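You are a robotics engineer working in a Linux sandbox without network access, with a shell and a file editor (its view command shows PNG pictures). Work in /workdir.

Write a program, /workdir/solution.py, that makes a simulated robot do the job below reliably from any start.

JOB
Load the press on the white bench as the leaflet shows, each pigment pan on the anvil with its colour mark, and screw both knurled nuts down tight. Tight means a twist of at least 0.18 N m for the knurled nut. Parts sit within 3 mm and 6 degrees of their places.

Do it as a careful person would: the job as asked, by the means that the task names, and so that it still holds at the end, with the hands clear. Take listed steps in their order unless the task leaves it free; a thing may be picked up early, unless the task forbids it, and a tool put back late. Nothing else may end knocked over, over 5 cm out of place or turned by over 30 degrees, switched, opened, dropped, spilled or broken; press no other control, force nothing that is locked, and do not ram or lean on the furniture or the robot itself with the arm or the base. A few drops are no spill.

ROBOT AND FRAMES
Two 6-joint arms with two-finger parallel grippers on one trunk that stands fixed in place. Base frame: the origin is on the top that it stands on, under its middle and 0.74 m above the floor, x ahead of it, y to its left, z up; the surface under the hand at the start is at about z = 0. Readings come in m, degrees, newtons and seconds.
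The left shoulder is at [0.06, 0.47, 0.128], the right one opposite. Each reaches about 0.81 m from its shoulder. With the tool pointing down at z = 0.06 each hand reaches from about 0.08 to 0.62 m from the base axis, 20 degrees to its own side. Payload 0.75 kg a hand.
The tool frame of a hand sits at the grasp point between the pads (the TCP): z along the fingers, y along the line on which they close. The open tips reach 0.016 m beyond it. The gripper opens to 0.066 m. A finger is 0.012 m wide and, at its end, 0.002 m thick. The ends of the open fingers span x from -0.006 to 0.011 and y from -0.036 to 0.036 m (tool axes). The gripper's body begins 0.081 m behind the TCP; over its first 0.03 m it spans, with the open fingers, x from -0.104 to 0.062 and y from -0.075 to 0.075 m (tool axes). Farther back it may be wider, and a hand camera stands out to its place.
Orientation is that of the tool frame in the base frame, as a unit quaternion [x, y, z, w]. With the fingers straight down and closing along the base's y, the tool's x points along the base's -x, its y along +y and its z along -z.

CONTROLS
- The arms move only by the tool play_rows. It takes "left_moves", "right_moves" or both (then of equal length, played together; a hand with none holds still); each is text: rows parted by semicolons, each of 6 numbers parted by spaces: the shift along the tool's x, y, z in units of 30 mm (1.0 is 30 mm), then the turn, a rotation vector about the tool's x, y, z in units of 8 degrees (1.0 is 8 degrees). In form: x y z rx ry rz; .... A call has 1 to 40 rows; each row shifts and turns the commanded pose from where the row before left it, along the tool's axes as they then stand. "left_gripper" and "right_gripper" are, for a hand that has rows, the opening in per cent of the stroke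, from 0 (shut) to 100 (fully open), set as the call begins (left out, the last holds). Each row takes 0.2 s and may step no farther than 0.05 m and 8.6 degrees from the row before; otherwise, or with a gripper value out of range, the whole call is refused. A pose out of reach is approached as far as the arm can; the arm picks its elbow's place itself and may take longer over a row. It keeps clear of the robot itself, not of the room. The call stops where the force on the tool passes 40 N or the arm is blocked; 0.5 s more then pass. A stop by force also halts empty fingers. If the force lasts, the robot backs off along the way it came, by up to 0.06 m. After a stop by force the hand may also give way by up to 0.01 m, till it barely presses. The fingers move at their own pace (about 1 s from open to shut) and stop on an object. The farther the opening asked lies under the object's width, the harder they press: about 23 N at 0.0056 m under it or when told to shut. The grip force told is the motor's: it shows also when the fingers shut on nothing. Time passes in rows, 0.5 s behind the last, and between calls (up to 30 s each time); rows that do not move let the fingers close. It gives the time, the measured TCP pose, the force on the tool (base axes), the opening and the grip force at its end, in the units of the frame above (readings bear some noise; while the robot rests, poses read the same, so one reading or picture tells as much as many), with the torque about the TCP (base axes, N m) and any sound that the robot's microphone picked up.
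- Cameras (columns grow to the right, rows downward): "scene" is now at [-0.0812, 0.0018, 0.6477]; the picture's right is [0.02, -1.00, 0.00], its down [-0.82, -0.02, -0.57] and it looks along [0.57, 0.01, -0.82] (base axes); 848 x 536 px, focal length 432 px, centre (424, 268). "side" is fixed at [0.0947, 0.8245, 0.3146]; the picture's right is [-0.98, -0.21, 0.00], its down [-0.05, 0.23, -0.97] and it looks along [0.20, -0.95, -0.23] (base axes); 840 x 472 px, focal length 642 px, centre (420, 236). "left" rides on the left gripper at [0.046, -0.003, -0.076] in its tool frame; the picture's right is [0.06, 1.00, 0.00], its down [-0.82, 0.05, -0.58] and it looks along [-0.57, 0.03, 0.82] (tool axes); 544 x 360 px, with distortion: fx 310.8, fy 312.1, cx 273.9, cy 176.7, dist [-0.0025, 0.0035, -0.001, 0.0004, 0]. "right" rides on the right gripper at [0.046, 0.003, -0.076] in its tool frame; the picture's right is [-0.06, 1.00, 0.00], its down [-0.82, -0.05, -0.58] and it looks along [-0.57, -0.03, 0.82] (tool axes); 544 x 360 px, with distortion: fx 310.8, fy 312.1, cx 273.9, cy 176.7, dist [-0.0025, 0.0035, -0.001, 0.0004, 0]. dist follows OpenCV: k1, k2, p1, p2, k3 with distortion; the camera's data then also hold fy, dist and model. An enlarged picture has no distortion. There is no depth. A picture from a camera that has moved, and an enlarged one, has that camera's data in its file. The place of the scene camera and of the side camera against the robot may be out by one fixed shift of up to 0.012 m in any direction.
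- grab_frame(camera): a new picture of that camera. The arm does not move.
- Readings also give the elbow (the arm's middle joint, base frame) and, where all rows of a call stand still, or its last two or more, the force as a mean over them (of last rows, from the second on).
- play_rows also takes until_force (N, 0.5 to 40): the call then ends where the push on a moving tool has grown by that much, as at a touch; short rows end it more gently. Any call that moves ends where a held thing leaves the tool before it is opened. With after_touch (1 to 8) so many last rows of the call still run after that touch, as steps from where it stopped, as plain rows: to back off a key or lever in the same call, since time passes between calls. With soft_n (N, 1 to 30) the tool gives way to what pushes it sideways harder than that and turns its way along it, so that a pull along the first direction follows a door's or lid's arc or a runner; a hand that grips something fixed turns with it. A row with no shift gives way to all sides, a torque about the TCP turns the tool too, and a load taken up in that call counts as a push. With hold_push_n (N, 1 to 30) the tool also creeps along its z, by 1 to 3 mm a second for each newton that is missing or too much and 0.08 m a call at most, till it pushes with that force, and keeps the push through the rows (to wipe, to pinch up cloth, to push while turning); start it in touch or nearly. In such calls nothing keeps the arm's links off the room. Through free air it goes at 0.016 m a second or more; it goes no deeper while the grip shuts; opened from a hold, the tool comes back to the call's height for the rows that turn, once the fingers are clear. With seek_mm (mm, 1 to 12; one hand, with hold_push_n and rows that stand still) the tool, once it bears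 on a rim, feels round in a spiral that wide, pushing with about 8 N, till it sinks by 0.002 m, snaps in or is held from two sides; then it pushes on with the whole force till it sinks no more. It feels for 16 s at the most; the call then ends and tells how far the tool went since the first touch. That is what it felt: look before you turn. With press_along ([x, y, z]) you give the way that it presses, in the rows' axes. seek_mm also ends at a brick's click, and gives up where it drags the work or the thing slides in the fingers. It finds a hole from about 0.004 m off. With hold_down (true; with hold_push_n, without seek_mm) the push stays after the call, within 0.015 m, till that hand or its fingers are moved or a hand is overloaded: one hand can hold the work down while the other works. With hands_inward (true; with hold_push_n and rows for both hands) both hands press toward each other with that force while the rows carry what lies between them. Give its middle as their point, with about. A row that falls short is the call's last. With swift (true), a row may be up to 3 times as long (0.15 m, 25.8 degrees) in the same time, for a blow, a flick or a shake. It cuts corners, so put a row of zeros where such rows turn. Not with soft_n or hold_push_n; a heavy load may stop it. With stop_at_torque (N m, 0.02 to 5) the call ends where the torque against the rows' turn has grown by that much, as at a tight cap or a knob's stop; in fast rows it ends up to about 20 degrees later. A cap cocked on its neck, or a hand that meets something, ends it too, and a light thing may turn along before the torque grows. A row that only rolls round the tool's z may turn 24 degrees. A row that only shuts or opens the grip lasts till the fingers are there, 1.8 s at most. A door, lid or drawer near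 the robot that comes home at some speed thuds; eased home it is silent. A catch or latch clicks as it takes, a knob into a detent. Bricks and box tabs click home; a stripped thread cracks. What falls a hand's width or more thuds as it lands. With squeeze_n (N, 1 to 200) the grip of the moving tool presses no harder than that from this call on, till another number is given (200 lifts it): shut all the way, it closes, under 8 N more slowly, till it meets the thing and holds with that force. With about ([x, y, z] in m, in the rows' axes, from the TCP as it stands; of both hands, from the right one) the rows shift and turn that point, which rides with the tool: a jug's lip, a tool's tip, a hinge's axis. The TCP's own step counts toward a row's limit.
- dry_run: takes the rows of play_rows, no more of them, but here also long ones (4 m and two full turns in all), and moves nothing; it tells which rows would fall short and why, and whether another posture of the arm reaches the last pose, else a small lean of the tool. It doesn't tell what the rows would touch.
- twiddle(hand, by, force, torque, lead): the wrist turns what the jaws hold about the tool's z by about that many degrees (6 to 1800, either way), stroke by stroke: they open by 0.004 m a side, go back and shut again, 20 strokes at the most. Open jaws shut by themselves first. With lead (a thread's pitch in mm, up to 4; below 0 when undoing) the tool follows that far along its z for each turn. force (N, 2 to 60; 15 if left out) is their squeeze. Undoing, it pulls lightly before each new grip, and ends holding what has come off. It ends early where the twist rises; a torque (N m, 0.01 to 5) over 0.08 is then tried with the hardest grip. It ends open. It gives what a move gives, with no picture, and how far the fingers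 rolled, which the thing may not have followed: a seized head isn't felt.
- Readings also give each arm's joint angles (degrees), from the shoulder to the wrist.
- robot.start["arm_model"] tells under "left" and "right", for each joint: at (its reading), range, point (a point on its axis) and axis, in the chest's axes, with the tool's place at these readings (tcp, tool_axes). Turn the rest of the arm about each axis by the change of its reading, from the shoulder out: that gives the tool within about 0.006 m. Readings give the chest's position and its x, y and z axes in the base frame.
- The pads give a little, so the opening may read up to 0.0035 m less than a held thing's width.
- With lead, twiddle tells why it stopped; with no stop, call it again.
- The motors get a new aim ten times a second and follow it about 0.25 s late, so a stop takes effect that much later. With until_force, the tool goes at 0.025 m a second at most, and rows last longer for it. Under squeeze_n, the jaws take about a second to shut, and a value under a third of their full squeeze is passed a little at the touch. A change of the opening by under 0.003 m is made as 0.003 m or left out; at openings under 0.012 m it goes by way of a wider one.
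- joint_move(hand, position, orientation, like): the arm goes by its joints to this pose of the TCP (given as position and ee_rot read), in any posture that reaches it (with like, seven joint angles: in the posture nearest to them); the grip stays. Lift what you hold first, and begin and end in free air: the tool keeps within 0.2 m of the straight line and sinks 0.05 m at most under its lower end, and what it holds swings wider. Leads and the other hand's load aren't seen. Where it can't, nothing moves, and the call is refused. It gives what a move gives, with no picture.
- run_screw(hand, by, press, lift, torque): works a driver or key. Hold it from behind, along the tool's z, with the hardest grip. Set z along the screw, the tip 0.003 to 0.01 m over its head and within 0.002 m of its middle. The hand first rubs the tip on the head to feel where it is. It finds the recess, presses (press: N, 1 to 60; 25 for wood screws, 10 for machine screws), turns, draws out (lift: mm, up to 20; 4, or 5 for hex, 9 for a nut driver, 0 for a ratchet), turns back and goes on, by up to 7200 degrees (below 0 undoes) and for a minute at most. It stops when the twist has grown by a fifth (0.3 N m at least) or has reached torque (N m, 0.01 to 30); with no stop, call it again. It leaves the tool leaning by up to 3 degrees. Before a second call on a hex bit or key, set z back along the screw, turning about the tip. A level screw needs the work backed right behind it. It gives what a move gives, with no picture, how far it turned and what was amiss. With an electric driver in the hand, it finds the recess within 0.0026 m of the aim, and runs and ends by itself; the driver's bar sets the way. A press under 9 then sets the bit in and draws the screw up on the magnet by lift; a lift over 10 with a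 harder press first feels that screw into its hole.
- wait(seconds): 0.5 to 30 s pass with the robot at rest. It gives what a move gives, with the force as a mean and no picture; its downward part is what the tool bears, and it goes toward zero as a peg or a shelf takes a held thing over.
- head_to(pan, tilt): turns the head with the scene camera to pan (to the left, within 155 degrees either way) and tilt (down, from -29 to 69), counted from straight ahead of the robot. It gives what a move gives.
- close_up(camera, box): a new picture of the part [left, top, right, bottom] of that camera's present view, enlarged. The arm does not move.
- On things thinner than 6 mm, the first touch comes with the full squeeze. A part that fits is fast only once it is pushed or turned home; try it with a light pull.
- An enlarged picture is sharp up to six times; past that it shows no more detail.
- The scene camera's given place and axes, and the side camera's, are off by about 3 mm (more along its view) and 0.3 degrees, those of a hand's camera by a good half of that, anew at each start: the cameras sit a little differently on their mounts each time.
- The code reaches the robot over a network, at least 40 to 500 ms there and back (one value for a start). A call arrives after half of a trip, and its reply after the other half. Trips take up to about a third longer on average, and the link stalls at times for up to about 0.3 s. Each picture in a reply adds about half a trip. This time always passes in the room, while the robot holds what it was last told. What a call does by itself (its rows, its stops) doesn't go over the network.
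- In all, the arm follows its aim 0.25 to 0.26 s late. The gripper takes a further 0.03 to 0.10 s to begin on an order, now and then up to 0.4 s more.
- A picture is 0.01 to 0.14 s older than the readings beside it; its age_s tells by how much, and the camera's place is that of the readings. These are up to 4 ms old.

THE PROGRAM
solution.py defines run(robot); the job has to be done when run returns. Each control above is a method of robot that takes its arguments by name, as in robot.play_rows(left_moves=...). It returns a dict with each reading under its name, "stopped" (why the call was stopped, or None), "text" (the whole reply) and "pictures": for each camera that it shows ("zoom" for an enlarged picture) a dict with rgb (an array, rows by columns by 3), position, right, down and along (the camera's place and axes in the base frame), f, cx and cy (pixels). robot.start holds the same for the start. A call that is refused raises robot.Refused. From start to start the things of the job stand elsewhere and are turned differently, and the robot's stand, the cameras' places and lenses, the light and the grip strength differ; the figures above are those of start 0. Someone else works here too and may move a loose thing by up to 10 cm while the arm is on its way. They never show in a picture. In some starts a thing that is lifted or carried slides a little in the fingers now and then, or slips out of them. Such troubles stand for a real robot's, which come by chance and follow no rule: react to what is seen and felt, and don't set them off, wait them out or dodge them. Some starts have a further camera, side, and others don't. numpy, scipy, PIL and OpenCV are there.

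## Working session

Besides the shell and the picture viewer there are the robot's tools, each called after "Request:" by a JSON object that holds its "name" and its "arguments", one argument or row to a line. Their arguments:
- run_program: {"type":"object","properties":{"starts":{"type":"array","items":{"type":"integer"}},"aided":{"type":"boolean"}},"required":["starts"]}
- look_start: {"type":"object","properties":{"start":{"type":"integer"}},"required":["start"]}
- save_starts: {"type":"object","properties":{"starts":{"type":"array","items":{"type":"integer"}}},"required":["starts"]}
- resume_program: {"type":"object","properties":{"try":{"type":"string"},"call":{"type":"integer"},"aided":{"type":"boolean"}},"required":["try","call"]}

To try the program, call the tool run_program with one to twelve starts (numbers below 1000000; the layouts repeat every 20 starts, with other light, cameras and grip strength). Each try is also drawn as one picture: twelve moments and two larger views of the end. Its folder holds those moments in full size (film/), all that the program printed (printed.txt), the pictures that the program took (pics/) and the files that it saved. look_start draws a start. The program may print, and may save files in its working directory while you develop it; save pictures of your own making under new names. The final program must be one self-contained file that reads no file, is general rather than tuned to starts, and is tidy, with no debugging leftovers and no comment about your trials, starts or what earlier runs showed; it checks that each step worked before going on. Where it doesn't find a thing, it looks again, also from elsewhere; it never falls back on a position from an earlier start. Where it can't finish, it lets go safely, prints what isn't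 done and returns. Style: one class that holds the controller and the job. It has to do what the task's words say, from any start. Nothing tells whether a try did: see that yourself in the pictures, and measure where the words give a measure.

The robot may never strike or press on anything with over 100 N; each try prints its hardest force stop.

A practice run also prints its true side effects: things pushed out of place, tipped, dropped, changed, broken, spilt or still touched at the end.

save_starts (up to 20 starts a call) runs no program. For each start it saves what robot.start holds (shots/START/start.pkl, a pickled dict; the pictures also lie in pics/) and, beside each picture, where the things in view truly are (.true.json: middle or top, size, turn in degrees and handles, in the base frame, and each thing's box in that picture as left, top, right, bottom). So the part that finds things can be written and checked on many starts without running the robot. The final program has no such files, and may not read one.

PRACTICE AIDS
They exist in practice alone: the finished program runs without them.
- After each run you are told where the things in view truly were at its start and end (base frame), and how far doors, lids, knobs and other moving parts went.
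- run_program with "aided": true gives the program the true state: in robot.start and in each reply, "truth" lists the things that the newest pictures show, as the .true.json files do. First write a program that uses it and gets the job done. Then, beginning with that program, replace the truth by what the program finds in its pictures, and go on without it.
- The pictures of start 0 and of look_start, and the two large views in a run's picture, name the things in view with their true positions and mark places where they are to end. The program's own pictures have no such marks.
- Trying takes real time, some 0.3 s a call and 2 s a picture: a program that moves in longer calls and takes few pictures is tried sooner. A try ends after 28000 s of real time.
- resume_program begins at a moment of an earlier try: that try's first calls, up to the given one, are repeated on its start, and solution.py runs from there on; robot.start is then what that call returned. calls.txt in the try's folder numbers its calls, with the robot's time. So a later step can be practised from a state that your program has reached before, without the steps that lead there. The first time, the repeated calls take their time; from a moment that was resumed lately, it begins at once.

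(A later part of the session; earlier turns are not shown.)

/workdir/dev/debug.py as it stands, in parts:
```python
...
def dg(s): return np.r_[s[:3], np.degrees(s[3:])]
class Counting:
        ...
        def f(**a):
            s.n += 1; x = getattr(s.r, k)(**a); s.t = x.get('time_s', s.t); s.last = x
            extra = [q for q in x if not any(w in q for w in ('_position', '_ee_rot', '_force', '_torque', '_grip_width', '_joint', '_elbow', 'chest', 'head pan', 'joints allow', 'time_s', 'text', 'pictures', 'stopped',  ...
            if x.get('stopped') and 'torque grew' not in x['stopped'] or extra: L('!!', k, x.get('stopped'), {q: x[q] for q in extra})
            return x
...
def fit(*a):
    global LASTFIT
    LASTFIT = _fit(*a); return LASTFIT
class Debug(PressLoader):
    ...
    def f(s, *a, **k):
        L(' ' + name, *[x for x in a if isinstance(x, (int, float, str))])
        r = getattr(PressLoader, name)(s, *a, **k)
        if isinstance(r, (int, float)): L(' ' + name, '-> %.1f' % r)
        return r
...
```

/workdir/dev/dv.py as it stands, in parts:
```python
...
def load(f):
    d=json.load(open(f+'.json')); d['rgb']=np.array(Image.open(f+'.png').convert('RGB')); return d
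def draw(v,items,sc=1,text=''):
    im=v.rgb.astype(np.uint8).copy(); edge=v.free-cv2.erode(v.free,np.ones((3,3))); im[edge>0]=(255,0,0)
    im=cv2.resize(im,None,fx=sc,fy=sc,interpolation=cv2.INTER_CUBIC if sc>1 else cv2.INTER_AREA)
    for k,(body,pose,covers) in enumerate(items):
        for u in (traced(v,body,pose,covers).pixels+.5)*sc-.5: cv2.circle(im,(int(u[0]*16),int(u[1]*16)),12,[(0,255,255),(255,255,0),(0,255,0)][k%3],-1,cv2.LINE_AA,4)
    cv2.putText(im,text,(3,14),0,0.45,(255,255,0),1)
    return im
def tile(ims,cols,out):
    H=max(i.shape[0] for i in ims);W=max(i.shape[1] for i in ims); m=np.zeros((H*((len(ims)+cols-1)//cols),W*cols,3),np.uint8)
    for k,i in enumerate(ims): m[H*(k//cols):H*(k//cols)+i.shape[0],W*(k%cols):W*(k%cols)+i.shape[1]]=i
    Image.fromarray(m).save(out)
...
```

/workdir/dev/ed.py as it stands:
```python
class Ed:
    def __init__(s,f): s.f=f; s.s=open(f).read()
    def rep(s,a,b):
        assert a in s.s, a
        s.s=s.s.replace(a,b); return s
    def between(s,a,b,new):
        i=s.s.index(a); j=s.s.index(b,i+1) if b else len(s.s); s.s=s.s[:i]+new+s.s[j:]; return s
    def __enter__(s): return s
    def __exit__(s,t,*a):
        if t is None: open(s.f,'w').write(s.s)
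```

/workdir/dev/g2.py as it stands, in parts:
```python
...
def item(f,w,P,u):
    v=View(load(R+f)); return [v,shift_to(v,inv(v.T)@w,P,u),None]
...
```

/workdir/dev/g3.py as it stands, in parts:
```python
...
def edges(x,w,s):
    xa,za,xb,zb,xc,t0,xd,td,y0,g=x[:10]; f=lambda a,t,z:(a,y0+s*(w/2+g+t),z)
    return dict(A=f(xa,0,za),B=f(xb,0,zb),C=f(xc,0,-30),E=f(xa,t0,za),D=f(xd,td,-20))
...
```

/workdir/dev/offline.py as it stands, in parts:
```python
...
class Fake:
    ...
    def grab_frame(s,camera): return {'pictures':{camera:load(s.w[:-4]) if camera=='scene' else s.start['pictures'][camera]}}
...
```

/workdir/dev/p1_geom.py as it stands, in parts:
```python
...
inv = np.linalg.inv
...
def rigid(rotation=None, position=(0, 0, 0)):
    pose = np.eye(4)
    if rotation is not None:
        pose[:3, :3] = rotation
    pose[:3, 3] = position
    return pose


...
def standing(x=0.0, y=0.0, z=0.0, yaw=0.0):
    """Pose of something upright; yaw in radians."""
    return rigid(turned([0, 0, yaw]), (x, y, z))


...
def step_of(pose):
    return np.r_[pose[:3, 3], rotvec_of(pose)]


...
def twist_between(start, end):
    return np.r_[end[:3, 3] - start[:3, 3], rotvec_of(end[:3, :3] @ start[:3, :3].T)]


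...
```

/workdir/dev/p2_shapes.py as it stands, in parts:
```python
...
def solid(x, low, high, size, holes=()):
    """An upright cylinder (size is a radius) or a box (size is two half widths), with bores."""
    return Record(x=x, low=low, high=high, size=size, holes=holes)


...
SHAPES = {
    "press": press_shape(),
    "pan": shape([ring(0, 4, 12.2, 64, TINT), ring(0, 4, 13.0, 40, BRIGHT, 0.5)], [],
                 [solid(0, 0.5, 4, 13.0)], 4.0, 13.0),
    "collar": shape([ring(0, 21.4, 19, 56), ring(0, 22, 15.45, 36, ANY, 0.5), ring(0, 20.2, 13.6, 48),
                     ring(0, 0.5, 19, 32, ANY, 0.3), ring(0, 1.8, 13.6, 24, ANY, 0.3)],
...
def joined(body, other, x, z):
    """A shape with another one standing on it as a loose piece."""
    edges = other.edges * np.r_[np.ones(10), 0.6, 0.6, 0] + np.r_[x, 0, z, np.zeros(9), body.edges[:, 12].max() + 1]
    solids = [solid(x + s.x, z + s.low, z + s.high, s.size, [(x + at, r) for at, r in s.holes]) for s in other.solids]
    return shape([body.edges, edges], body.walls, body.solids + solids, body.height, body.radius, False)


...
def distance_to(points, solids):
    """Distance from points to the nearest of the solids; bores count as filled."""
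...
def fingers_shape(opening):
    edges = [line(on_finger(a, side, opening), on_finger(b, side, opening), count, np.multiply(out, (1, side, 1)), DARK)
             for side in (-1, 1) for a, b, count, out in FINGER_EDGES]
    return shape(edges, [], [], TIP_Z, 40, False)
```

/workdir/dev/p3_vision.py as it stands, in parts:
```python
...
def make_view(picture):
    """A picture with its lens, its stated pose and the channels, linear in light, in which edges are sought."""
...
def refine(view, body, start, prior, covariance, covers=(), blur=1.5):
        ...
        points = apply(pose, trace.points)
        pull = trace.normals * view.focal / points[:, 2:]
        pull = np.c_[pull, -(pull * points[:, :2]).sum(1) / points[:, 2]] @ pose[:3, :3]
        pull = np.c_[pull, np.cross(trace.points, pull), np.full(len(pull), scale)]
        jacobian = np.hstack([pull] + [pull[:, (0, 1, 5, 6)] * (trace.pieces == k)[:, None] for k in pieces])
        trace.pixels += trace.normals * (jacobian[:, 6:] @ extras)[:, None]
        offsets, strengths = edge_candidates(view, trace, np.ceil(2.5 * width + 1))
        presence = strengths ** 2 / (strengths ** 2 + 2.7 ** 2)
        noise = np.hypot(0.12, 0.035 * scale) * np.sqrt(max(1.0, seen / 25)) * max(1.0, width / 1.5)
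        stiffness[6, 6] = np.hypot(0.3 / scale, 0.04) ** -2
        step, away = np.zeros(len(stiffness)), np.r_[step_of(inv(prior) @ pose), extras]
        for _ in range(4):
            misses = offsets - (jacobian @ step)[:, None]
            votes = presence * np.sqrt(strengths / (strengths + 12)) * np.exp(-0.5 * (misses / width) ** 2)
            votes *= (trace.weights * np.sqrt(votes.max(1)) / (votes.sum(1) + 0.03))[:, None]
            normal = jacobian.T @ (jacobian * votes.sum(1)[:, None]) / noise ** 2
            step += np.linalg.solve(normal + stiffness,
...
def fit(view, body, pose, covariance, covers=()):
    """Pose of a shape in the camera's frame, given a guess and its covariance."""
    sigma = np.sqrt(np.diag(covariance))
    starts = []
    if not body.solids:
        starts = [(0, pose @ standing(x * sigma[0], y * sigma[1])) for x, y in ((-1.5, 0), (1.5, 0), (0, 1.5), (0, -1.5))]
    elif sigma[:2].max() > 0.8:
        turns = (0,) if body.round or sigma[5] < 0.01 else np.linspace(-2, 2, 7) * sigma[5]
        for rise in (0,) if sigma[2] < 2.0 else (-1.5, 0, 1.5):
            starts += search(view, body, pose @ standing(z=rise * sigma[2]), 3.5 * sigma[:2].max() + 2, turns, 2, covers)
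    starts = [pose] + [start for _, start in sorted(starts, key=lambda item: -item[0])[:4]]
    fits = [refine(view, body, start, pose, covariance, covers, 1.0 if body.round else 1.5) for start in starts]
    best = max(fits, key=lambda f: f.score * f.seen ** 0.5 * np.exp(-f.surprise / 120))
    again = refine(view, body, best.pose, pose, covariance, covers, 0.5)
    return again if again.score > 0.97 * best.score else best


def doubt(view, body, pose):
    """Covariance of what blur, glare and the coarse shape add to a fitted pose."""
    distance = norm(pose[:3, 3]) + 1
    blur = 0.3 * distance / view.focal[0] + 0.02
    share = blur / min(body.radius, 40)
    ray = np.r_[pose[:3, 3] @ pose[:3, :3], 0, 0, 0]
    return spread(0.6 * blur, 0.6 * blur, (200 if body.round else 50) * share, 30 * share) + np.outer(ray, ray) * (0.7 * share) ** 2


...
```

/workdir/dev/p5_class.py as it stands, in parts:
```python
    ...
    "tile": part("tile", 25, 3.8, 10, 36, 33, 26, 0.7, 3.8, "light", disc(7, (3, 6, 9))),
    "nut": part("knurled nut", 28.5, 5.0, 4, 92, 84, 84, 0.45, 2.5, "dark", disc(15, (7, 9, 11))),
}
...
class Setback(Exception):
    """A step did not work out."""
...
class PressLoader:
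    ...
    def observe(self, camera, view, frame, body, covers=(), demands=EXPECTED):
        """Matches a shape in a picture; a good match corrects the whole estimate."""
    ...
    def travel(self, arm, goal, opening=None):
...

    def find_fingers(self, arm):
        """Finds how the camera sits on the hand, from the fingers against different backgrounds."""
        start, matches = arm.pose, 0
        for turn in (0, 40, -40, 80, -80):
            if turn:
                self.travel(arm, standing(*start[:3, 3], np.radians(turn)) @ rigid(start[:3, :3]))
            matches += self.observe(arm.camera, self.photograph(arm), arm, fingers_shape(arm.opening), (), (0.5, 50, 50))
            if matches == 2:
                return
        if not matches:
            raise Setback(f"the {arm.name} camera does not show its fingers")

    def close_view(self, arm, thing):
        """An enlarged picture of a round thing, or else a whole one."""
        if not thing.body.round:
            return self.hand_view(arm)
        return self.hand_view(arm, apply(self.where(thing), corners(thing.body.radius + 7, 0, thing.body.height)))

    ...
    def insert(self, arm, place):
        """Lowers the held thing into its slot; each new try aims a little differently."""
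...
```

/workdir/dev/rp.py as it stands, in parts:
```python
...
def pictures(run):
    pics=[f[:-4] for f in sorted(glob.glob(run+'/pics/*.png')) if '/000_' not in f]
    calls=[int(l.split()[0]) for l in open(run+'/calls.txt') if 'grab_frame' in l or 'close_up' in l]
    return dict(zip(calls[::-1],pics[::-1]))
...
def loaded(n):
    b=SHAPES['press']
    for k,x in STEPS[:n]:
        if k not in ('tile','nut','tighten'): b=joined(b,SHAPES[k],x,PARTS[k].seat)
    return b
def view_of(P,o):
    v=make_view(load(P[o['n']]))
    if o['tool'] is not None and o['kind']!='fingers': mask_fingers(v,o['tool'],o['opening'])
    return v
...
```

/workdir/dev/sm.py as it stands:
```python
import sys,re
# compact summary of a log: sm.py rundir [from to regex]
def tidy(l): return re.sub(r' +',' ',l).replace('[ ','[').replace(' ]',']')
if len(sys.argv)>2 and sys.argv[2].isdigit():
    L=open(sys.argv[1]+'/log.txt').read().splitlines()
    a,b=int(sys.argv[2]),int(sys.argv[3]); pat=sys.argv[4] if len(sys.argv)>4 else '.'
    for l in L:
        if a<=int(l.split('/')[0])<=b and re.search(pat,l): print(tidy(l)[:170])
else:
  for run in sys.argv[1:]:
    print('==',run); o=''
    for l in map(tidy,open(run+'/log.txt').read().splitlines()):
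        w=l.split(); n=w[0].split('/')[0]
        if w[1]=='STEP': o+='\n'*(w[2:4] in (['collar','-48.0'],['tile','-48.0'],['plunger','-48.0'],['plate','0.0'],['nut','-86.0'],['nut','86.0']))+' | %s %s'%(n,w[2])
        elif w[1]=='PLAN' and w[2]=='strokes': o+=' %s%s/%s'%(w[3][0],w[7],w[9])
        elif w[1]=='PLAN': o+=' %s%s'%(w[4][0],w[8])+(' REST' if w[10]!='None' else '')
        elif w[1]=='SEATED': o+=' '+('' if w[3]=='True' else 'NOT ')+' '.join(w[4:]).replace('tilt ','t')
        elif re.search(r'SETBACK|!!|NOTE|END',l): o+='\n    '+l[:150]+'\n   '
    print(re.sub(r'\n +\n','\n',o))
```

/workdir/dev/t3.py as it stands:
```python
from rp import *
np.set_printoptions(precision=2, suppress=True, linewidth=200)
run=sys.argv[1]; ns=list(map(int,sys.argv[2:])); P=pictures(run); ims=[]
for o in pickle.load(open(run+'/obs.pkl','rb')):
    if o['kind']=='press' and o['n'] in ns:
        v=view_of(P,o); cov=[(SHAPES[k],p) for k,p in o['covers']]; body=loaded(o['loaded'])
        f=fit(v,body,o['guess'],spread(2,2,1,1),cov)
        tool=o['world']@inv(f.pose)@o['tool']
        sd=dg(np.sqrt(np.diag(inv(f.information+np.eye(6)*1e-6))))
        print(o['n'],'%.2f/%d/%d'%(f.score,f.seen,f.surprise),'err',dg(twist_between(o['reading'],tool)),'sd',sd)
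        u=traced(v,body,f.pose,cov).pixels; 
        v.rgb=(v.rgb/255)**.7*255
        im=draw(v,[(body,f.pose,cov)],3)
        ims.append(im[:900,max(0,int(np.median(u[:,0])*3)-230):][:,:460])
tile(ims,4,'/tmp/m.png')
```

```bash
cd /workdir; python3 dev/sm.py runs/025_start6 0 52 'see|err|ap |held|found|mv' | cut -c1-135
```

```text
1/3 mv 11 z241.3 miss [-0.6 1.2 2.7 -0. -0.8 0.] bias [0. 0. 0. 0. 0. 0.] F [6.2 -3. 5.1] w66.1 post [102. 93. 0.]
2/3 see fingers ok 0.64/116/7 [0.8 -1.9 -3.1 -0.2 0.3 0.4] sd [2. 2.1 2. 0.3 0.3 0.3]
3/6 mv 10 z238.6 miss [-0.5 1. 1.8 0.3 -0.6 0.5] bias [0. 0. 0. 0. 0. 0.] F [5. -3.1 4.8] w66.1 post [102. 93. 39.]
4/6 see fingers NO 0.79/116/233 [-0.5 -0.6 -1. -0.2 0.3 -1.6] sd [0.1 0.1 0.3 0.1 0.1 0.1]
5/11 mv 16 z238.6 miss [-0.9 -0.8 -0.8 0.6 -0.1 -0.6] bias [0. 0. 0. 0. 0. 0.] F [3.1 -1. 0.] w66.1 post [102. 93. -40.]
6/11 see fingers NO 0.71/116/236 [-0.4 -0.7 -1.1 -0.1 0.4 -1.6] sd [0.1 0.1 0.3 0.1 0.1 0.1]
7/17 mv 22 z238.6 miss [-1.2 0.4 -2.9 0.4 0.1 -0.1] bias [0. 0. 0. 0. 0. 0.] F [6.2 -1.7 3.9] w66.1 post [102. 93. 79.]
8/17 see fingers NO 0.79/116/235 [-0.5 -0.6 -1.1 -0.2 0.4 -1.6] sd [0.1 0.1 0.3 0.1 0.1 0.1]
9/24 mv 27 z238.6 miss [0.6 1.2 0.6 0.4 -0.3 0.1] bias [0. 0. 0. 0. 0. 0.] F [2.4 -0.3 4.7] w66.1 post [102. 93. -79.]
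10/24 see fingers NO 0.61/116/220 [-0.5 -0.6 -1. -0.1 0.2 -1.6] sd [0.1 0.1 0.3 0.1 0.1 0.1]
11/28 mv 14 z241.3 miss [-2.2 -1.8 -1.7 -0.6 0.2 -0.4] bias [0. 0. 0. 0. 0. 0.] F [7.6 2.8 3.1] w66.1 post [101. 93. 1.]
12/28 see fingers ok 0.82/116/3 [-1. -1.4 -0.5 0.3 0.3 0.2] sd [2. 2.1 2. 0.3 0.3 0.3]
13/31 mv 10 z243.0 miss [1.2 -0.6 -0.5 -0.7 0.1 -0.] bias [0. 0. 0. 0. 0. 0.] F [-3.4 -1.6 -5.] w66.1 post [101. 93. 41.]
14/31 see fingers ok 0.82/116/0 [-0. -0. -0. 0. 0.1 0.] sd [0.1 0.1 0.3 0.1 0.1 0.1]
15/36 mv 16 z241.3 miss [0.2 0.3 -0.4 0.4 -0.4 0.1] bias [0. 0. 0. 0. 0. 0.] F [2.6 -1.8 -1.1] w66.1 post [102. 94. -0.]
16/39 mv 10 z241.3 miss [0.1 0.2 0.7 -0.7 -0.1 0.1] bias [0. 0. 0. 0. 0. 0.] F [1.3 0.9 4.2] w66.1 post [102. 93. 1.]
21/40 see press ok 0.77/353/1z [-2.1 0.7 -4.5 -0.1 -0.4 0.] sd [12.8 13. 7.3 0.4 0.4 3.]
21/40 see plate ok 0.87/253/4z [1.4 2.4 3.2 -0.6 -0.5 -0.2] sd [11.8 11.8 2.8 0.2 0.2 3.]
21/40 see bar ok 0.86/168/2z [-1.2 -2.2 -2.6 -0.1 0.4 0.3] sd [11.4 11.3 2. 0.2 0.2 3.]
21/40 see collar ok 0.80/134/14z [14.6 6.1 -22.3 -0.1 1.3 0.] sd [11.1 11. 2. 0.2 0.2 3.]
21/40 see collar ok 0.80/133/10z [13.5 9.1 -19.7 -0.4 1.2 0.] sd [11. 10.8 2.1 0.2 0.2 3.]
21/40 see collar ok 0.77/133/16z [17.3 15.7 -25.2 -0.2 1.6 0.] sd [10.9 10.7 2.1 0.2 0.2 3.]
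21/40 see pan ok 0.93/84/1z [-4.3 -3.1 8.2 0.3 0.1 -0.] sd [10.7 10.6 1.9 0.2 0.2 3.]
21/40 see pan ok 0.89/84/1z [-3.2 -1.6 5.9 0.1 -0.7 0.] sd [10.6 10.5 1.7 0.2 0.2 3.]
21/40 see pan ok 0.87/84/1z [-4.1 -4.3 8. 0.5 -0.7 -0.] sd [10.6 10.5 1.9 0.2 0.2 3.]
21/40 see plunger ok 0.79/105/0z [-3.2 3.5 6.2 -0.1 -0.4 -0.] sd [10.7 10.4 1.6 0.2 0.2 3.]
21/40 see plunger ok 0.77/105/1z [-5.1 3.7 9.5 -0.5 -0.5 -0.] sd [10.5 10.4 1.5 0.2 0.2 3.]
21/40 see plunger ok 0.76/105/0z [0.2 0. -0.4 -0.2 -0.2 -0.] sd [10.5 10.4 1.5 0.2 0.2 3.]
21/40 see tile ok 0.86/86/2z [8.8 4.7 -11.5 1.8 -3.3 -0.] sd [10.5 10.4 1.8 0.2 0.2 3.]
21/40 see tile ok 0.84/87/1z [6.1 2.4 -7.6 1.1 -1.2 -0.] sd [10.4 10.4 1.7 0.2 0.2 3.]
21/40 see tile ok 0.82/87/5z [16.1 11.3 -21.1 3.2 -0.8 0.] sd [10.5 10.3 1.9 0.2 0.2 3.]
21/40 see nut ok 0.81/105/2z [-7.2 4.9 11.7 -0.4 1.1 -0.] sd [10.4 10.3 1.4 0.2 0.2 3.]
21/40 see nut ok 0.78/105/2z [-7.3 6.6 11.8 0.3 1.2 -0.] sd [10.5 10.3 1.5 0.2 0.2 3.]
21/40 found [('press', [233, -7, 0], ()), ('plate', [371, -316, 13], ()), ('bar', [439, -320, 13], ()), ('collar', [336, 176, 4], ()), 
22/68 mv 21 z83.3 miss [0.6 0.5 -1.5 -0.1 -0.1 0.2] bias [0. 0. 0. 0. 0. 0.] F [0.9 -0.8 3.9] w37.1 post [98. 64. 12.]
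23/68 see pan ok 0.84/84/4 [1.8 10.9 -4.9 -0.3 2.4 -0.1] sd [7.5 7.5 5.6 2.7 2.7 4.1]
23/68 see pan NO 0.01/33/52 [21.2 -10.2 -4.7 -0.3 -0.2 -11.1] sd [4.1 2.1 3.5 1.8 1.8 4.]
23/68 see collar NO 0.26/30/7 [-2.2 10.6 -1. 1.9 -2.4 5.4] sd [2.4 4.5 3.7 1.8 1.8 4.]
23/68 see collar NO 0.65/64/26 [1.5 7.5 -16.7 -2. 6.6 2.3] sd [4.6 4.1 4.5 1.8 1.8 4.]
23/68 see tile NO 0.04/29/37 [-10.1 34.4 -21.5 -0. 4.1 11.1] sd [2.6 7.9 5.8 1.8 1.8 4.]
23/68 see tile NO 0.07/28/24 [-1.9 -4.6 -29.7 -7.1 8.5 -0.5] sd [5.1 7.5 6.3 1.8 1.8 4.]
23/68 err [-7. -3.9 4.4 -1.2 -0.1 0.1]
24/73 ap z40.1 miss [0. 0.8 -0.9 -0.1 -0.1 -0.] bias [0. 0. 0. 0. 0. 0.] F [1.6 -1.4 4.9] w37.1 post [100. 57. 11.]
25/73 see pan ok 0.77/84/3z [2. 2.2 -0.8 -2.1 1.2 -0.1] sd [1.7 1.6 2. 1.8 1.8 4.1]
26/76 ap z30.0 miss [-0.5 0.6 -0.9 0. 0.2 -0.1] bias [0. 0. 0. 0. 0. 0.] F [1.4 -1.5 5.2] w37.1 post [100. 56. 8.]
27/78 ap z30.0 miss [0.1 -0.1 0.3 -0.1 -0.1 0.3] bias [-0.4 0.6 -0.9 0. 0.2 -0.1] F [0.6 -0.5 4.3] w37.1 post [100. 56. 8.]
29/82 mv 5 z64.6 miss [0.9 -0.3 1.4 -0.1 -0.3 0.2] bias [-0.4 0.6 -0.9 0. 0.2 -0.1] F [0.9 -0.8 -8.3] w24.4 post [98. 62. 7.]
30/87 mv 19 z134.9 miss [1.3 -0.3 -0.2 -0.3 0.1 0.1] bias [0. 0. 0. 0. 0. 0.] F [1.7 -2.2 5.2] w24.4 post [47. 90. 79.]
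31/87 see pan ok 0.57/65/19z [0. 2.6 -0.3 -0.2 -0.7 -0.] sd [0.8 0.6 0.8 1. 1.4 1.5]
31/87 held [-0.4 2.6 -0.3 -0. -0.7 -0.2]
32/87 see press ok 0.81/89/4 [-2.5 -2.3 -0.6 0. -0.3 2.9] sd [4.3 4.9 2.7 1.1 1.1 2.7]
32/87 see collar NO 0.12/11/67 [-8.7 -10.8 5.3 10.5 -11.3 0.5] sd [1.1 0.8 1.9 0.5 0.5 3.]
32/87 err [-11.1 -9.4 6. -0.8 -2.9 -2.7]
33/92 ap z71.0 miss [-0.2 0.2 0.5 -0.4 -0.2 0.1] bias [0. 0. 0. 0. 0. 0.] F [1.2 -1.5 4.1] w24.4 post [55. 79. 81.]
34/92 see press ok 0.78/114/2 [0.2 0.1 0.2 0.1 0.5 0.2] sd [1.1 1.2 1.1 0.4 0.4 0.3]
34/92 err [-10.4 -9.3 5.5 -0.9 -2.5 -2.9]
35/95 ap z43.0 miss [0.6 1. -0.2 -0.4 -0.1 0.2] bias [0. 0. 0. 0. 0. 0.] F [0.3 -1.5 7.] w24.4 post [58. 75. 81.]
36/98 ap z43.0 miss [-0.8 -0.6 -0.2 0.1 -0.1 -0.1] bias [0.5 1. -0.2 -0.3 -0.1 0.2] F [1. -0.4 6.8] w24.4 post [59. 74. 81.]
37/100 ap z43.0 miss [-0.5 0.2 -0.5 0.1 0.1 -0.] bias [-0. 0.5 -0.3 -0.2 -0.1 0.1] F [1.6 -2. 7.1] w24.4 post [58. 74. 81.]
38/100 see pan ok 0.69/65/0z [-0. 0. 0.1 0.1 0.3 0.] sd [0.5 0.1 0.7 0.7 1.3 1.5]
38/100 held [-0.4 2.6 -0.4 -0.1 -0.5 -0.2]
39/100 see press ok 0.77/89/6 [-0.4 0. -0.4 -0. 0.5 0.3] sd [0.5 0.6 0.6 0.2 0.3 0.2]
39/100 err [-10.5 -9.5 5.6 -1. -2.2 -3.1]
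40/104 ap z41.4 miss [-0.7 -0. -2. 0.4 0.2 0.1] bias [-0. 0.5 -0.3 -0.2 -0.1 0.1] F [2.3 -3.2 9.6] w24.4 post [59. 74. 82.]
41/106 ap z41.4 miss [0.6 0.2 -2. -0.1 0.1 -0.2] bias [-0.7 0.4 -2.1 0.1 0. 0.2] F [-5.5 11.9 6.] w24.4 post [59. 74. 82.]
42/109 ap z41.4 miss [-0.6 0.1 -1.9 0. 0.1 0.2] bias [-0.3 0.5 -3.4 0.1 0.1 0.] F [3.8 -5.8 14.1] w24.4 post [59. 74. 82.]
42/109 SETBACK the left hand is held up
43/110 mv 4 z73.4 miss [-0.1 0. 1.7 0.1 0. 0.2] bias [-0.3 0.5 -3.4 0.1 0.1 0.] F [0.2 -1.2 -6.6] w24.4 post [56. 78. 82.]
44/114 mv 9 z134.9 miss [-0.2 0.6 0.5 -0.4 -0.1 0.1] bias [0. 0. 0. 0. 0. 0.] F [2. -2.3 4.7] w24.4 post [47. 90. 83.]
45/114 see pan ok 0.57/65/0z [0.1 -0. -0.2 -0.2 -0.4 -0.] sd [0.5 0.1 0.6 0.6 1.3 1.5]
45/114 held [-0.4 2.6 -0.2 0. -0.7 -0.2]
46/114 see press ok 0.82/88/1 [-0.6 0.1 0.1 -0. -0.4 -0.] sd [2. 2. 0.6 0.2 0.2 1.]
46/114 err [-10.6 -9.4 5.6 -0.8 -2.8 -2.9]
47/118 ap z71.1 miss [-0.4 0.8 1.2 -0.1 0.2 -0.1] bias [0. 0. 0. 0. 0. 0.] F [2.1 -2.1 4.9] w24.4 post [55. 79. 82.]
48/118 see press ok 0.77/116/3 [1. 0.4 0.2 -0. -0. 0.1] sd [0.7 0.7 0.4 0.2 0.2 0.3]
48/118 err [-10.1 -9.2 5.5 -1. -2.3 -3.1]
49/121 ap z43.1 miss [-0.3 0.3 -0.2 -0.1 0. -0.1] bias [0. 0. 0. 0. 0. 0.] F [1.4 -2.1 8.5] w24.4 post [58. 75. 82.]
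50/121 see pan ok 0.70/65/0z [-0. 0. 0.2 0.2 0.3 0.] sd [0.5 0.1 0.6 0.5 1.3 1.5]
50/121 held [-0.4 2.6 -0.3 -0.1 -0.6 -0.2]
51/121 see press ok 0.75/89/1 [-0.1 -0.2 -0.2 0.1 0.1 0.1] sd [0.5 0.5 0.5 0.2 0.2 0.2]
51/121 err [-10. -9.4 5.6 -1. -2.2 -3.1]
52/125 ap z41.5 miss [-0.5 0.9 -1.9 0.1 0.1 -0.] bias [0. 0. 0. 0. 0. 0.] F [1.1 -2. 9.6] w24.4 post [58. 74. 82.]
```

```bash
cd /workdir/dev; cat > t5.py <<'E'
from rp import *
ims=[]
for run in sys.argv[1:]:
  P=pictures(run); O=[o for o in pickle.load(open(run+'/obs.pkl','rb')) if o['kind']=='fingers']
  for arm in ('left','right'):
    os_=[o for o in O if o['arm']==arm]; pics=[load(P[o['n']]) for o in os_]
    for k in range(1,min(len(pics),3)+1):
        v=make_view({**pics[0],'rgb':np.max([p['rgb'] for p in pics[:k]],0)}); body=fingers_shape(os_[0]['opening'])
        g=os_[0]['guess']; f=fit(v,body,g,os_[0]['cov']); print(run[-10:],arm,k,'%.2f/%.0f'%(f.score,f.surprise),dg(step_of(inv(g)@f.pose)))
        if arm=='left' and run==sys.argv[1]: ims.append(draw(v,[(body,f.pose,())],1.15))
tile(ims,3,'/tmp/m.png')
E
python3 t5.py ../runs/025_start6 ../runs/025_start0 ../runs/023_start6; cd ..; python3 dev/sm.py runs/025_start0 416 445 'see|err|ap |held|mv|SET' | cut -c1-135
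```

```text
025_start6 left 1 0.64/7 [ 0.77 -1.91 -3.09 -0.18  0.34  0.4 ]
025_start6 left 2 0.87/8 [-2.22  0.5   2.35 -0.57  0.29 -0.23]
025_start6 left 3 0.92/9 [-2.22  0.49  2.36 -0.57  0.36 -0.25]
025_start6 right 1 0.82/3 [-0.99 -1.37 -0.44  0.31  0.26  0.22]
025_start6 right 2 0.91/3 [-0.99 -1.37 -0.49  0.31  0.27  0.22]
025_start0 left 1 0.66/2 [ 1.35  0.57 -0.43 -0.35  0.11 -0.12]
025_start0 left 2 0.81/2 [ 1.39  0.59 -0.54 -0.29  0.15 -0.06]
025_start0 right 1 0.87/4 [ 0.57  0.95 -2.03  0.35  0.23  0.03]
025_start0 right 2 0.89/4 [ 0.57  0.96 -2.03  0.33  0.25  0.03]
023_start6 left 1 0.63/9 [ 0.8  -1.81 -2.73 -0.19  0.29  0.64]
023_start6 left 2 0.87/8 [-2.22  0.49  2.36 -0.58  0.3  -0.23]
023_start6 right 1 0.82/4 [-1.04 -1.39 -0.16  0.37  0.27  0.23]
023_start6 right 2 0.91/3 [-0.98 -1.37 -0.5   0.3   0.27  0.22]
416/760 mv 5 z64.5 miss [0.9 0.4 1.2 -0.1 0.1 -0.2] bias [0.4 -2.1 -0.2 -0.2 -0.2 0.] F [0.4 0. -8.3] w23.4 post [84. 66. 69.]
417/766 mv 23 z132.3 miss [-0.6 0.9 2.4 0.3 0.3 0.] bias [0. 0. 0. 0. 0. 0.] F [1.1 1.3 2.9] w23.4 post [72. 80. 89.]
418/766 see bar ok 0.87/90/1 [0.6 -0.2 -0.2 0.3 0.1 0.3] sd [0.8 0.6 0.8 1. 1.4 1.5]
418/766 held [-0.4 -0.3 -1.9 -0.2 0.2 -0.1]
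419/766 see press ok 0.64/55/14 [0.5 -1.2 -0.8 -0.4 0.1 -0.2] sd [0.8 0.8 0.6 0.2 0.2 0.2]
419/766 err [-3.3 2.9 0. 1.4 0.3 0.6]
420/770 ap z115.5 miss [-1.4 0.3 2.4 0.2 0.3 -0.] bias [0. 0. 0. 0. 0. 0.] F [0.4 0.9 3.1] w23.4 post [66. 79. 88.]
421/770 see press ok 0.75/75/7 [0.1 -0.3 -0.3 -0. -0.6 0.2] sd [0.7 0.6 0.6 0.2 0.2 0.2]
421/770 err [-3.6 3.4 -0. 1.4 -0.1 0.5]
422/774 ap z115.5 miss [0.3 0.6 3.3 0.8 0.3 -0.] bias [0. 0. 0. 0. 0. 0.] F [-0.5 -0.5 2.8] w23.4 post [47. 87. 88.]
423/776 ap z115.5 miss [-0.9 0.7 0.6 0.2 -0.1 -0.] bias [0.4 0.3 3. 0.7 0.3 -0.] F [-0.1 0.1 3.7] w23.4 post [47. 87. 89.]
424/776 see press ok 0.73/63/33 [1.9 0.8 -1.2 0.3 0.8 0.1] sd [0.9 0.9 0.7 0.3 0.3 0.2]
424/776 err [-1.6 2.7 0.5 1.7 0.1 0.7]
425/780 ap z112.5 miss [-1.2 0.2 -0.4 -0.1 0.1 0.] bias [0.4 0.3 3. 0.7 0.3 -0.] F [1.2 2.4 3.6] w23.4 post [57. 82. 88.]
426/782 ap z112.5 miss [-0.6 0.6 0.4 0.2 -0.1 0.] bias [-0.7 0.5 2.6 0.6 0.3 0.] F [0. 0.6 3.3] w23.4 post [57. 83. 88.]
427/782 see bar ok 0.89/90/1 [0.5 0.1 -0.4 -0.1 -0. -0.1] sd [0.7 0.1 0.6 0.4 1. 0.1]
427/782 held [-0.8 -0.2 -1.5 -0.2 0.1 -0.]
428/785 ap z111.3 miss [0.1 0.9 1. 0.2 -0.2 0.1] bias [-0.7 0.5 2.6 0.6 0.3 0.] F [0. 0.7 1.8] w23.4 post [58. 82. 88.]
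429/787 ap z111.3 miss [-0.2 -0.4 -0.7 0. 0.1 -0.2] bias [-0.7 1.3 3.5 0.7 0.1 0.1] F [-0.1 -0.1 2.9] w23.4 post [57. 82. 88.]
430/789 mv 2 z109.5 miss [-0.4 -0.6 -1.4 0. 0.1 -0.2] bias [-0.8 1.2 3.5 0.7 0.1 -0.] F [1.7 2. 3.2] w23.4 post [57. 82. 88.]
431/790 mv 2 z107.0 miss [-0.7 -0.1 -1.5 0. 0. -0.1] bias [-1. 0.9 3.5 0.8 0.2 -0.1] F [-1.2 0.7 5.1] w23.4 post [58. 82. 88.]
432/791 mv 2 z104.5 miss [-0.9 -0.1 -3.7 -0.1 0.2 -0.1] bias [-1.2 0.9 3.5 0.8 0.2 -0.1] F [4.1 9.3 12.] w23.4 post [58. 82. 88.]
433/792 mv 2 z102.0 miss [-0.9 -0.3 -6.2 -0.5 0.3 -0.] bias [-1.6 0.8 3.5 0.7 0.3 -0.1] F [4.1 7.8 13.7] w23.4 post [58. 81. 88.]
433/792 SETBACK the pressure bar has not found both posts
434/794 mv 4 z138.2 miss [0.7 -0.6 -1.8 -0.4 0.3 0.] bias [-1.6 0.8 3.5 0.7 0.3 -0.1] F [2.4 3.6 -8.] w23.4 post [54. 86. 88.]
435/796 mv 7 z132.8 miss [-0.1 0.8 0.9 0.4 0.2 -0.2] bias [0. 0. 0. 0. 0. 0.] F [0.5 1.6 3.1] w23.4 post [73. 79. 88.]
436/796 see bar ok 0.84/92/1 [0.4 -0.1 0. -0. 0.6 0.] sd [0.7 0.1 0.6 0.4 1. 0.1]
436/796 held [-1.3 -0.2 -1.6 -0.1 0.7 -0.]
437/796 see press ok 0.68/55/5 [-0.7 0.2 -1.1 0. 0.4 -0.2] sd [2.1 2.1 0.5 0.2 0.2 1.]
437/796 err [-3.2 2.7 0.4 1.5 0.4 0.8]
438/800 ap z115.7 miss [-0.7 0.7 0.6 0.2 0.3 0.] bias [0. 0. 0. 0. 0. 0.] F [0.8 2.4 4.1] w23.4 post [66. 79. 88.]
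439/800 see press ok 0.75/75/5 [0.3 -0. 0.5 0.1 -0.4 0.4] sd [1.1 1. 0.6 0.2 0.3 0.4]
439/800 err [-3.3 3.1 0. 1.5 -0.1 0.7]
440/804 ap z115.8 miss [-0.5 0.5 1.5 0.4 0.1 -0.1] bias [0. 0. 0. 0. 0. 0.] F [0.5 2.1 3.9] w23.4 post [47. 87. 89.]
441/804 see press ok 0.74/60/28 [1. -0.8 -0.8 -0.1 0.5 0.] sd [0.8 0.6 0.5 0.2 0.2 0.2]
441/804 err [-1.3 2.4 0.7 1.7 0.2 0.8]
442/808 ap z112.7 miss [-0.7 0.4 1.4 0.5 0.4 -0.] bias [0. 0. 0. 0. 0. 0.] F [1.1 2.3 4.] w23.4 post [57. 83. 88.]
443/810 ap z112.7 miss [0.4 0.3 -0.1 0.1 -0.1 -0.1] bias [-0.5 0.3 1.3 0.4 0.4 -0.] F [0.3 0.5 2.9] w23.4 post [57. 83. 89.]
444/810 see bar ok 0.88/91/0 [0. 0. -0.1 -0.2 -0.1 -0.] sd [0.7 0.1 0.6 0.3 1. 0.1]
444/810 held [-1.3 -0.2 -1.4 0. 0.6 -0.]
445/813 ap z111.4 miss [-0.7 0.6 0. 0.2 -0.3 -0.] bias [-0.5 0.3 1.3 0.4 0.4 -0.] F [0. 1.6 4.6] w23.4 post [57. 83. 89.]
```

View /tmp/m.png

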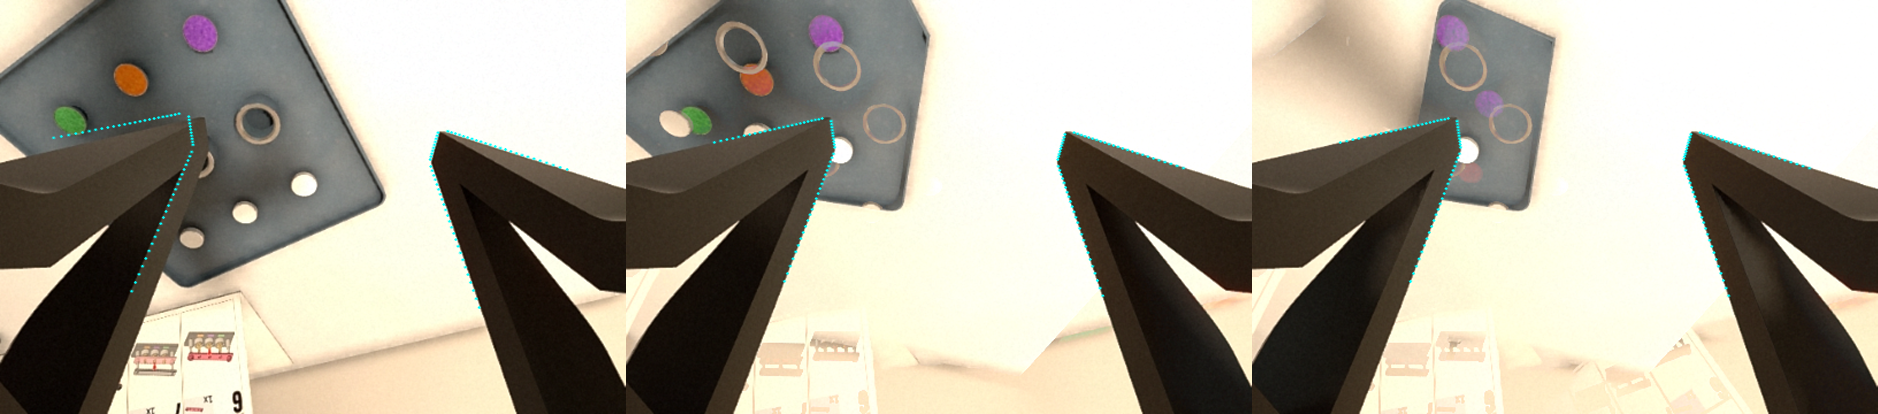

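```bash
cd /workdir/dev; cat > /tmp/e.py <<'E'
import sys; sys.path.insert(0,'/workdir/dev')
from ed import Ed
with Ed('p3_vision.py') as e:
    e.rep('''[(0, pose @ standing(x * sigma[0], y * sigma[1])) for x, y in ((-1.5, 0), (1.5, 0), (0, 1.5), (0, -1.5))]
    elif''','''[pose @ standing(*np.multiply(way, sigma[:3])) for way in product((-1, 1), repeat=3)]
    elif''')
    e.rep('''    starts = [pose] + [start for _, start in sorted(starts, key=lambda item: -item[0])[:4]]
''','''        starts = [start for _, start in sorted(starts, key=lambda item: -item[0])[:4]]
''')
    e.rep('1.0 if body.round else 1.5) for start in starts]','1.0 if body.round else 1.5) for start in [pose] + starts]')
    e.rep('(0.7 * share) ** 2','(1.6 * share) ** 2')
with Ed('p5_class.py') as e:
    e.between('    def find_fingers(','    def close_view(','''    def find_fingers(self, arm):
        """Finds how the camera sits on the hand, from the dark fingers against the brightest of several backgrounds."""
        start, brightest = arm.pose, 0
        for count, turn in enumerate((0, 40, -40, 80, -80)):
            self.travel(arm, standing(*start[:3, 3], np.radians(turn)) @ rigid(start[:3, :3]))
            picture = self.robot.grab_frame(camera=arm.name)["pictures"][arm.name]
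            brightest = np.maximum(brightest, picture["rgb"])
            view, fingers = make_view(dict(picture, rgb=brightest)), fingers_shape(arm.opening)
            if count > 1 and self.observe(arm.camera, view, arm, fingers, (), (1.0 - 0.1 * count, 50, 60)):
                return
        raise Setback(f"the {arm.name} camera does not show its fingers")

''')
    e.rep('84, 0.45, 2.5,','84, 0.45, 3.6,')
E
python3 /tmp/e.py;  python3 t3.py ../runs/025_start0 419 421 424 441
```

```text
419 0.53/69/29 err [-1.83  6.88  2.55 -1.73  1.66  0.81] sd [0.46 0.28 0.67 0.38 0.29 0.27]
421 0.76/74/4 err [-4.38  3.8   0.19  1.22 -0.44  0.36] sd [0.15 0.08 0.19 0.13 0.17 0.12]
424 0.72/63/24 err [-0.53  1.76  1.02  2.15  0.63  0.57] sd [0.84 0.26 0.74 0.15 0.41 0.16]
441 0.74/60/21 err [-0.39  1.83  0.74  1.97  0.74  0.66] sd [0.97 0.29 0.85 0.13 0.46 0.17]
```

View /tmp/m.png

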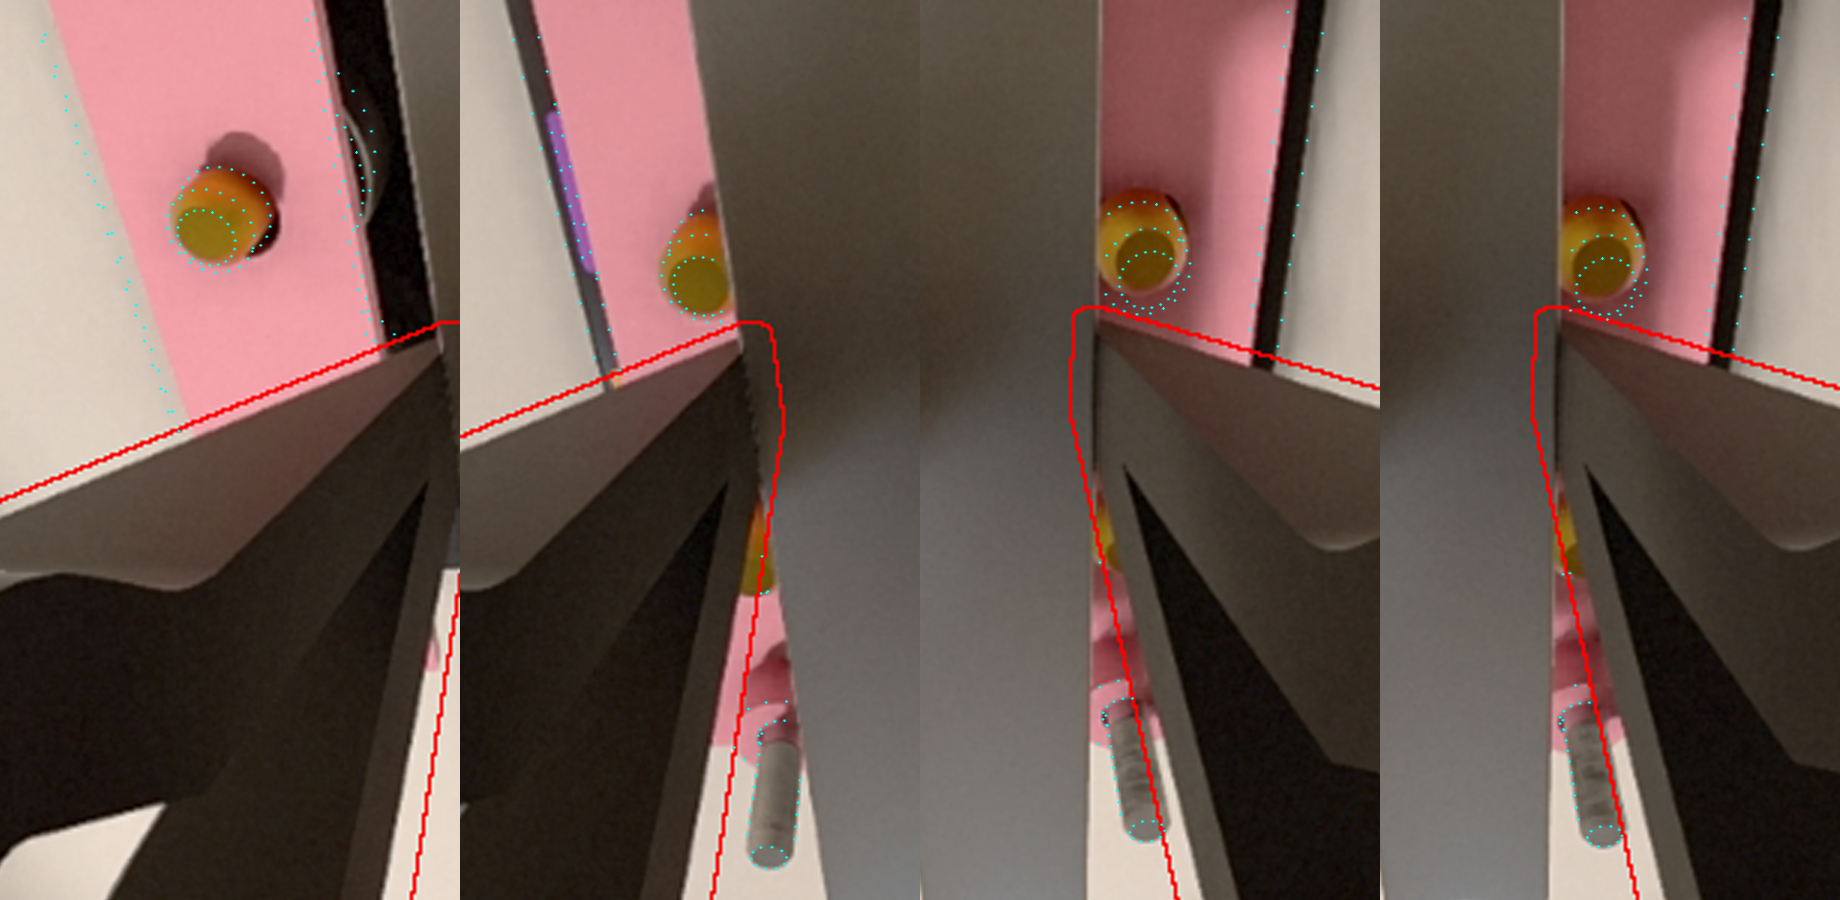

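```bash
cd /workdir/dev; cat > /tmp/e.py <<'E'
import sys; sys.path.insert(0,'/workdir/dev')
from ed import Ed
with Ed('p3_vision.py') as e:
    e.rep('noise = np.hypot(0.12, 0.035 * scale) * np.sqrt(max(1.0, seen / 25)) * max(1.0, width / 1.5)','noise = np.hypot(0.2, 0.04 * scale) * np.sqrt(max(1.0, seen / 16)) * max(1.0, width / 2.5)')
with Ed('p2_shapes.py') as e:
    e.rep('''    solids = [solid(x + s.x''','''    edges = edges[distance_to(edges[:, :3], [s for s in body.solids if s.high > z + 3]) > 1.2]
    solids = [solid(x + s.x''')
    e.rep('as a loose piece."""','as a loose piece, less the rims of its close-fitting holes."""')
E
python3 /tmp/e.py; cat > t6.py <<'E'
from rp import *
np.set_printoptions(precision=1, suppress=True, linewidth=200)
run=sys.argv[1]; a,b=map(int,sys.argv[2:4]); P=pictures(run)
for o in pickle.load(open(run+'/obs.pkl','rb')):
    if o['kind']=='press' and a<=o['n']<=b and o['tool'] is not None and o['score']>.3:
        v=view_of(P,o); cov=[(SHAPES[k],p) for k,p in o['covers']]; body=loaded(o['loaded'])
        f=fit(v,body,o['guess'],o['cov']+doubt(v,body,o['guess']),cov)
        tool=o['world']@inv(f.pose)@o['tool']; old=o['world']@inv(o['pose'])@o['tool']
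        print(o['n'],'%.2f/%d/%d'%(f.score,f.seen,f.surprise),str(dg(twist_between(o['reading'],tool))).replace('  ',' '),'old',str(dg(twist_between(o['reading'],old))).replace('  ',' '))
E
python3 t6.py ../runs/025_start0 366 600
```

```text
368 0.44/53/5 [-2.5 1.2 3.7 0.5 -0.7 0.4] old [ 1.5 6.1 4.2 -0.  0.3 1.1]
377 0.69/164/15 [-4.1 3.4 -0.4 1.6 -0.  0.3] old [-4.3 3.6 -0.4 1.5 -0.1 0.2]
380 0.71/109/7 [-3.7 3.3 -0.2 1.6 0.1 0.3] old [-3.3 3.2 -0.3 1.7 0.2 0.4]
382 0.73/133/7 [-2.9 2.5 -0.4 1.7 0.2 0.5] old [-2.5 2.5 -0.5 1.7 0.4 0.6]
407 0.82/134/3 [-3.3 3.2 -0.1 1.5 0.  0.6] old [-3.3 3.2 -0.1 1.5 -0.  0.6]
410 0.71/12/14 [-4.2 17.7 -4.6 0.5 -0.5 0.7] old [ 7.7 14. -16.4  3.6 -0.5  3.3]
419 0.63/46/2 [-3.5 3.5 0.3 1.5 0.4 0.6] old [-2.8 2.9 0.9 1.3 0.5 0.7]
421 0.77/68/2 [-3.2 3.3 -0.  1.5 0.1 0.6] old [-4.1 3.7 0.2 1.2 -0.3 0.4]
424 0.82/52/3 [-3.9 3.7 -0.2 1.5 -0.  0.8] old [-0.6 2.  1.3 2.  0.5 0.7]
437 0.67/46/1 [-3.4 2.9 0.4 1.5 0.4 0.7] old [-2.7 2.1 1.2 1.6 0.6 0.8]
439 0.77/67/2 [-3.1 3.1 -0.5 1.6 0.1 0.8] old [-3.8 3.2 -0.3 1.5 -0.3 0.6]
441 0.83/51/6 [-3.  3.3 0.2 1.5 0.  0.9] old [-0.6 2.1 1.1 1.8 0.5 0.8]
464 0.77/121/7 [-2.3 3.3 0.2 1.5 0.2 0.9] old [-2.5 3.4 0.3 1.4 0.1 0.9]
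476 0.73/135/7 [-3.5 4. -0.4 1.  0.  0.8] old [-3.7 4.1 -0.3 0.9 -0.1 0.8]
478 0.81/93/2 [-2.3 3.5 0.1 1.1 0.  0.9] old [-2.3 3.5 0.2 1.  0.  0.9]
479 0.73/55/2 [-2.4 3.4 0.  1.2 -0.  1. ] old [-2.3 3.5 -0.3 1.2 -0.  1. ]
483 0.81/36/2 [-2.4 3.4 0.  1.2 -0.1 0.9] old [-2.5 3.3 -0.  1.3 -0.2 0.9]
491 0.82/37/4 [-2.2 4.1 -0.  1.1 -0.  1.1] old [-1.8 4.7 -0.3 0.3 0.3 0.9]
494 0.60/107/4 [-1.9 4.2 -0.4 0.8 0.1 0.9] old [-1.8 4.3 -0.9 0.8 0.2 0.9]
565 0.69/174/12 [-2.8 4.7 0.1 1. -0.3 0.9] old [-3.  4.7 0.3 1. -0.4 0.9]
577 0.68/183/4 [-3.3 3.7 -0.4 1.1 -0.  0.8] old [-3.4 3.8 -0.3 1. -0.  0.7]
580 0.80/121/2 [-3.4 3.9 -0.7 1.  0.4 0.9] old [-3.4 3.8 -0.5 1.  0.4 0.9]
581 0.71/68/1 [-3.5 3.7 0.2 1.1 0.4 0.8] old [-3.6 3.4 1.5 1.1 0.6 0.9]
585 0.77/70/7 [-4.  3.4 0.  1.1 0.4 0.8] old [-4.  3.5 -0.  1.1 0.4 0.8]
598 0.77/83/3 [-3.8 3.9 0.  0.8 0.5 0.9] old [-3.8 4.1 -0.  0.7 0.6 0.8]
```

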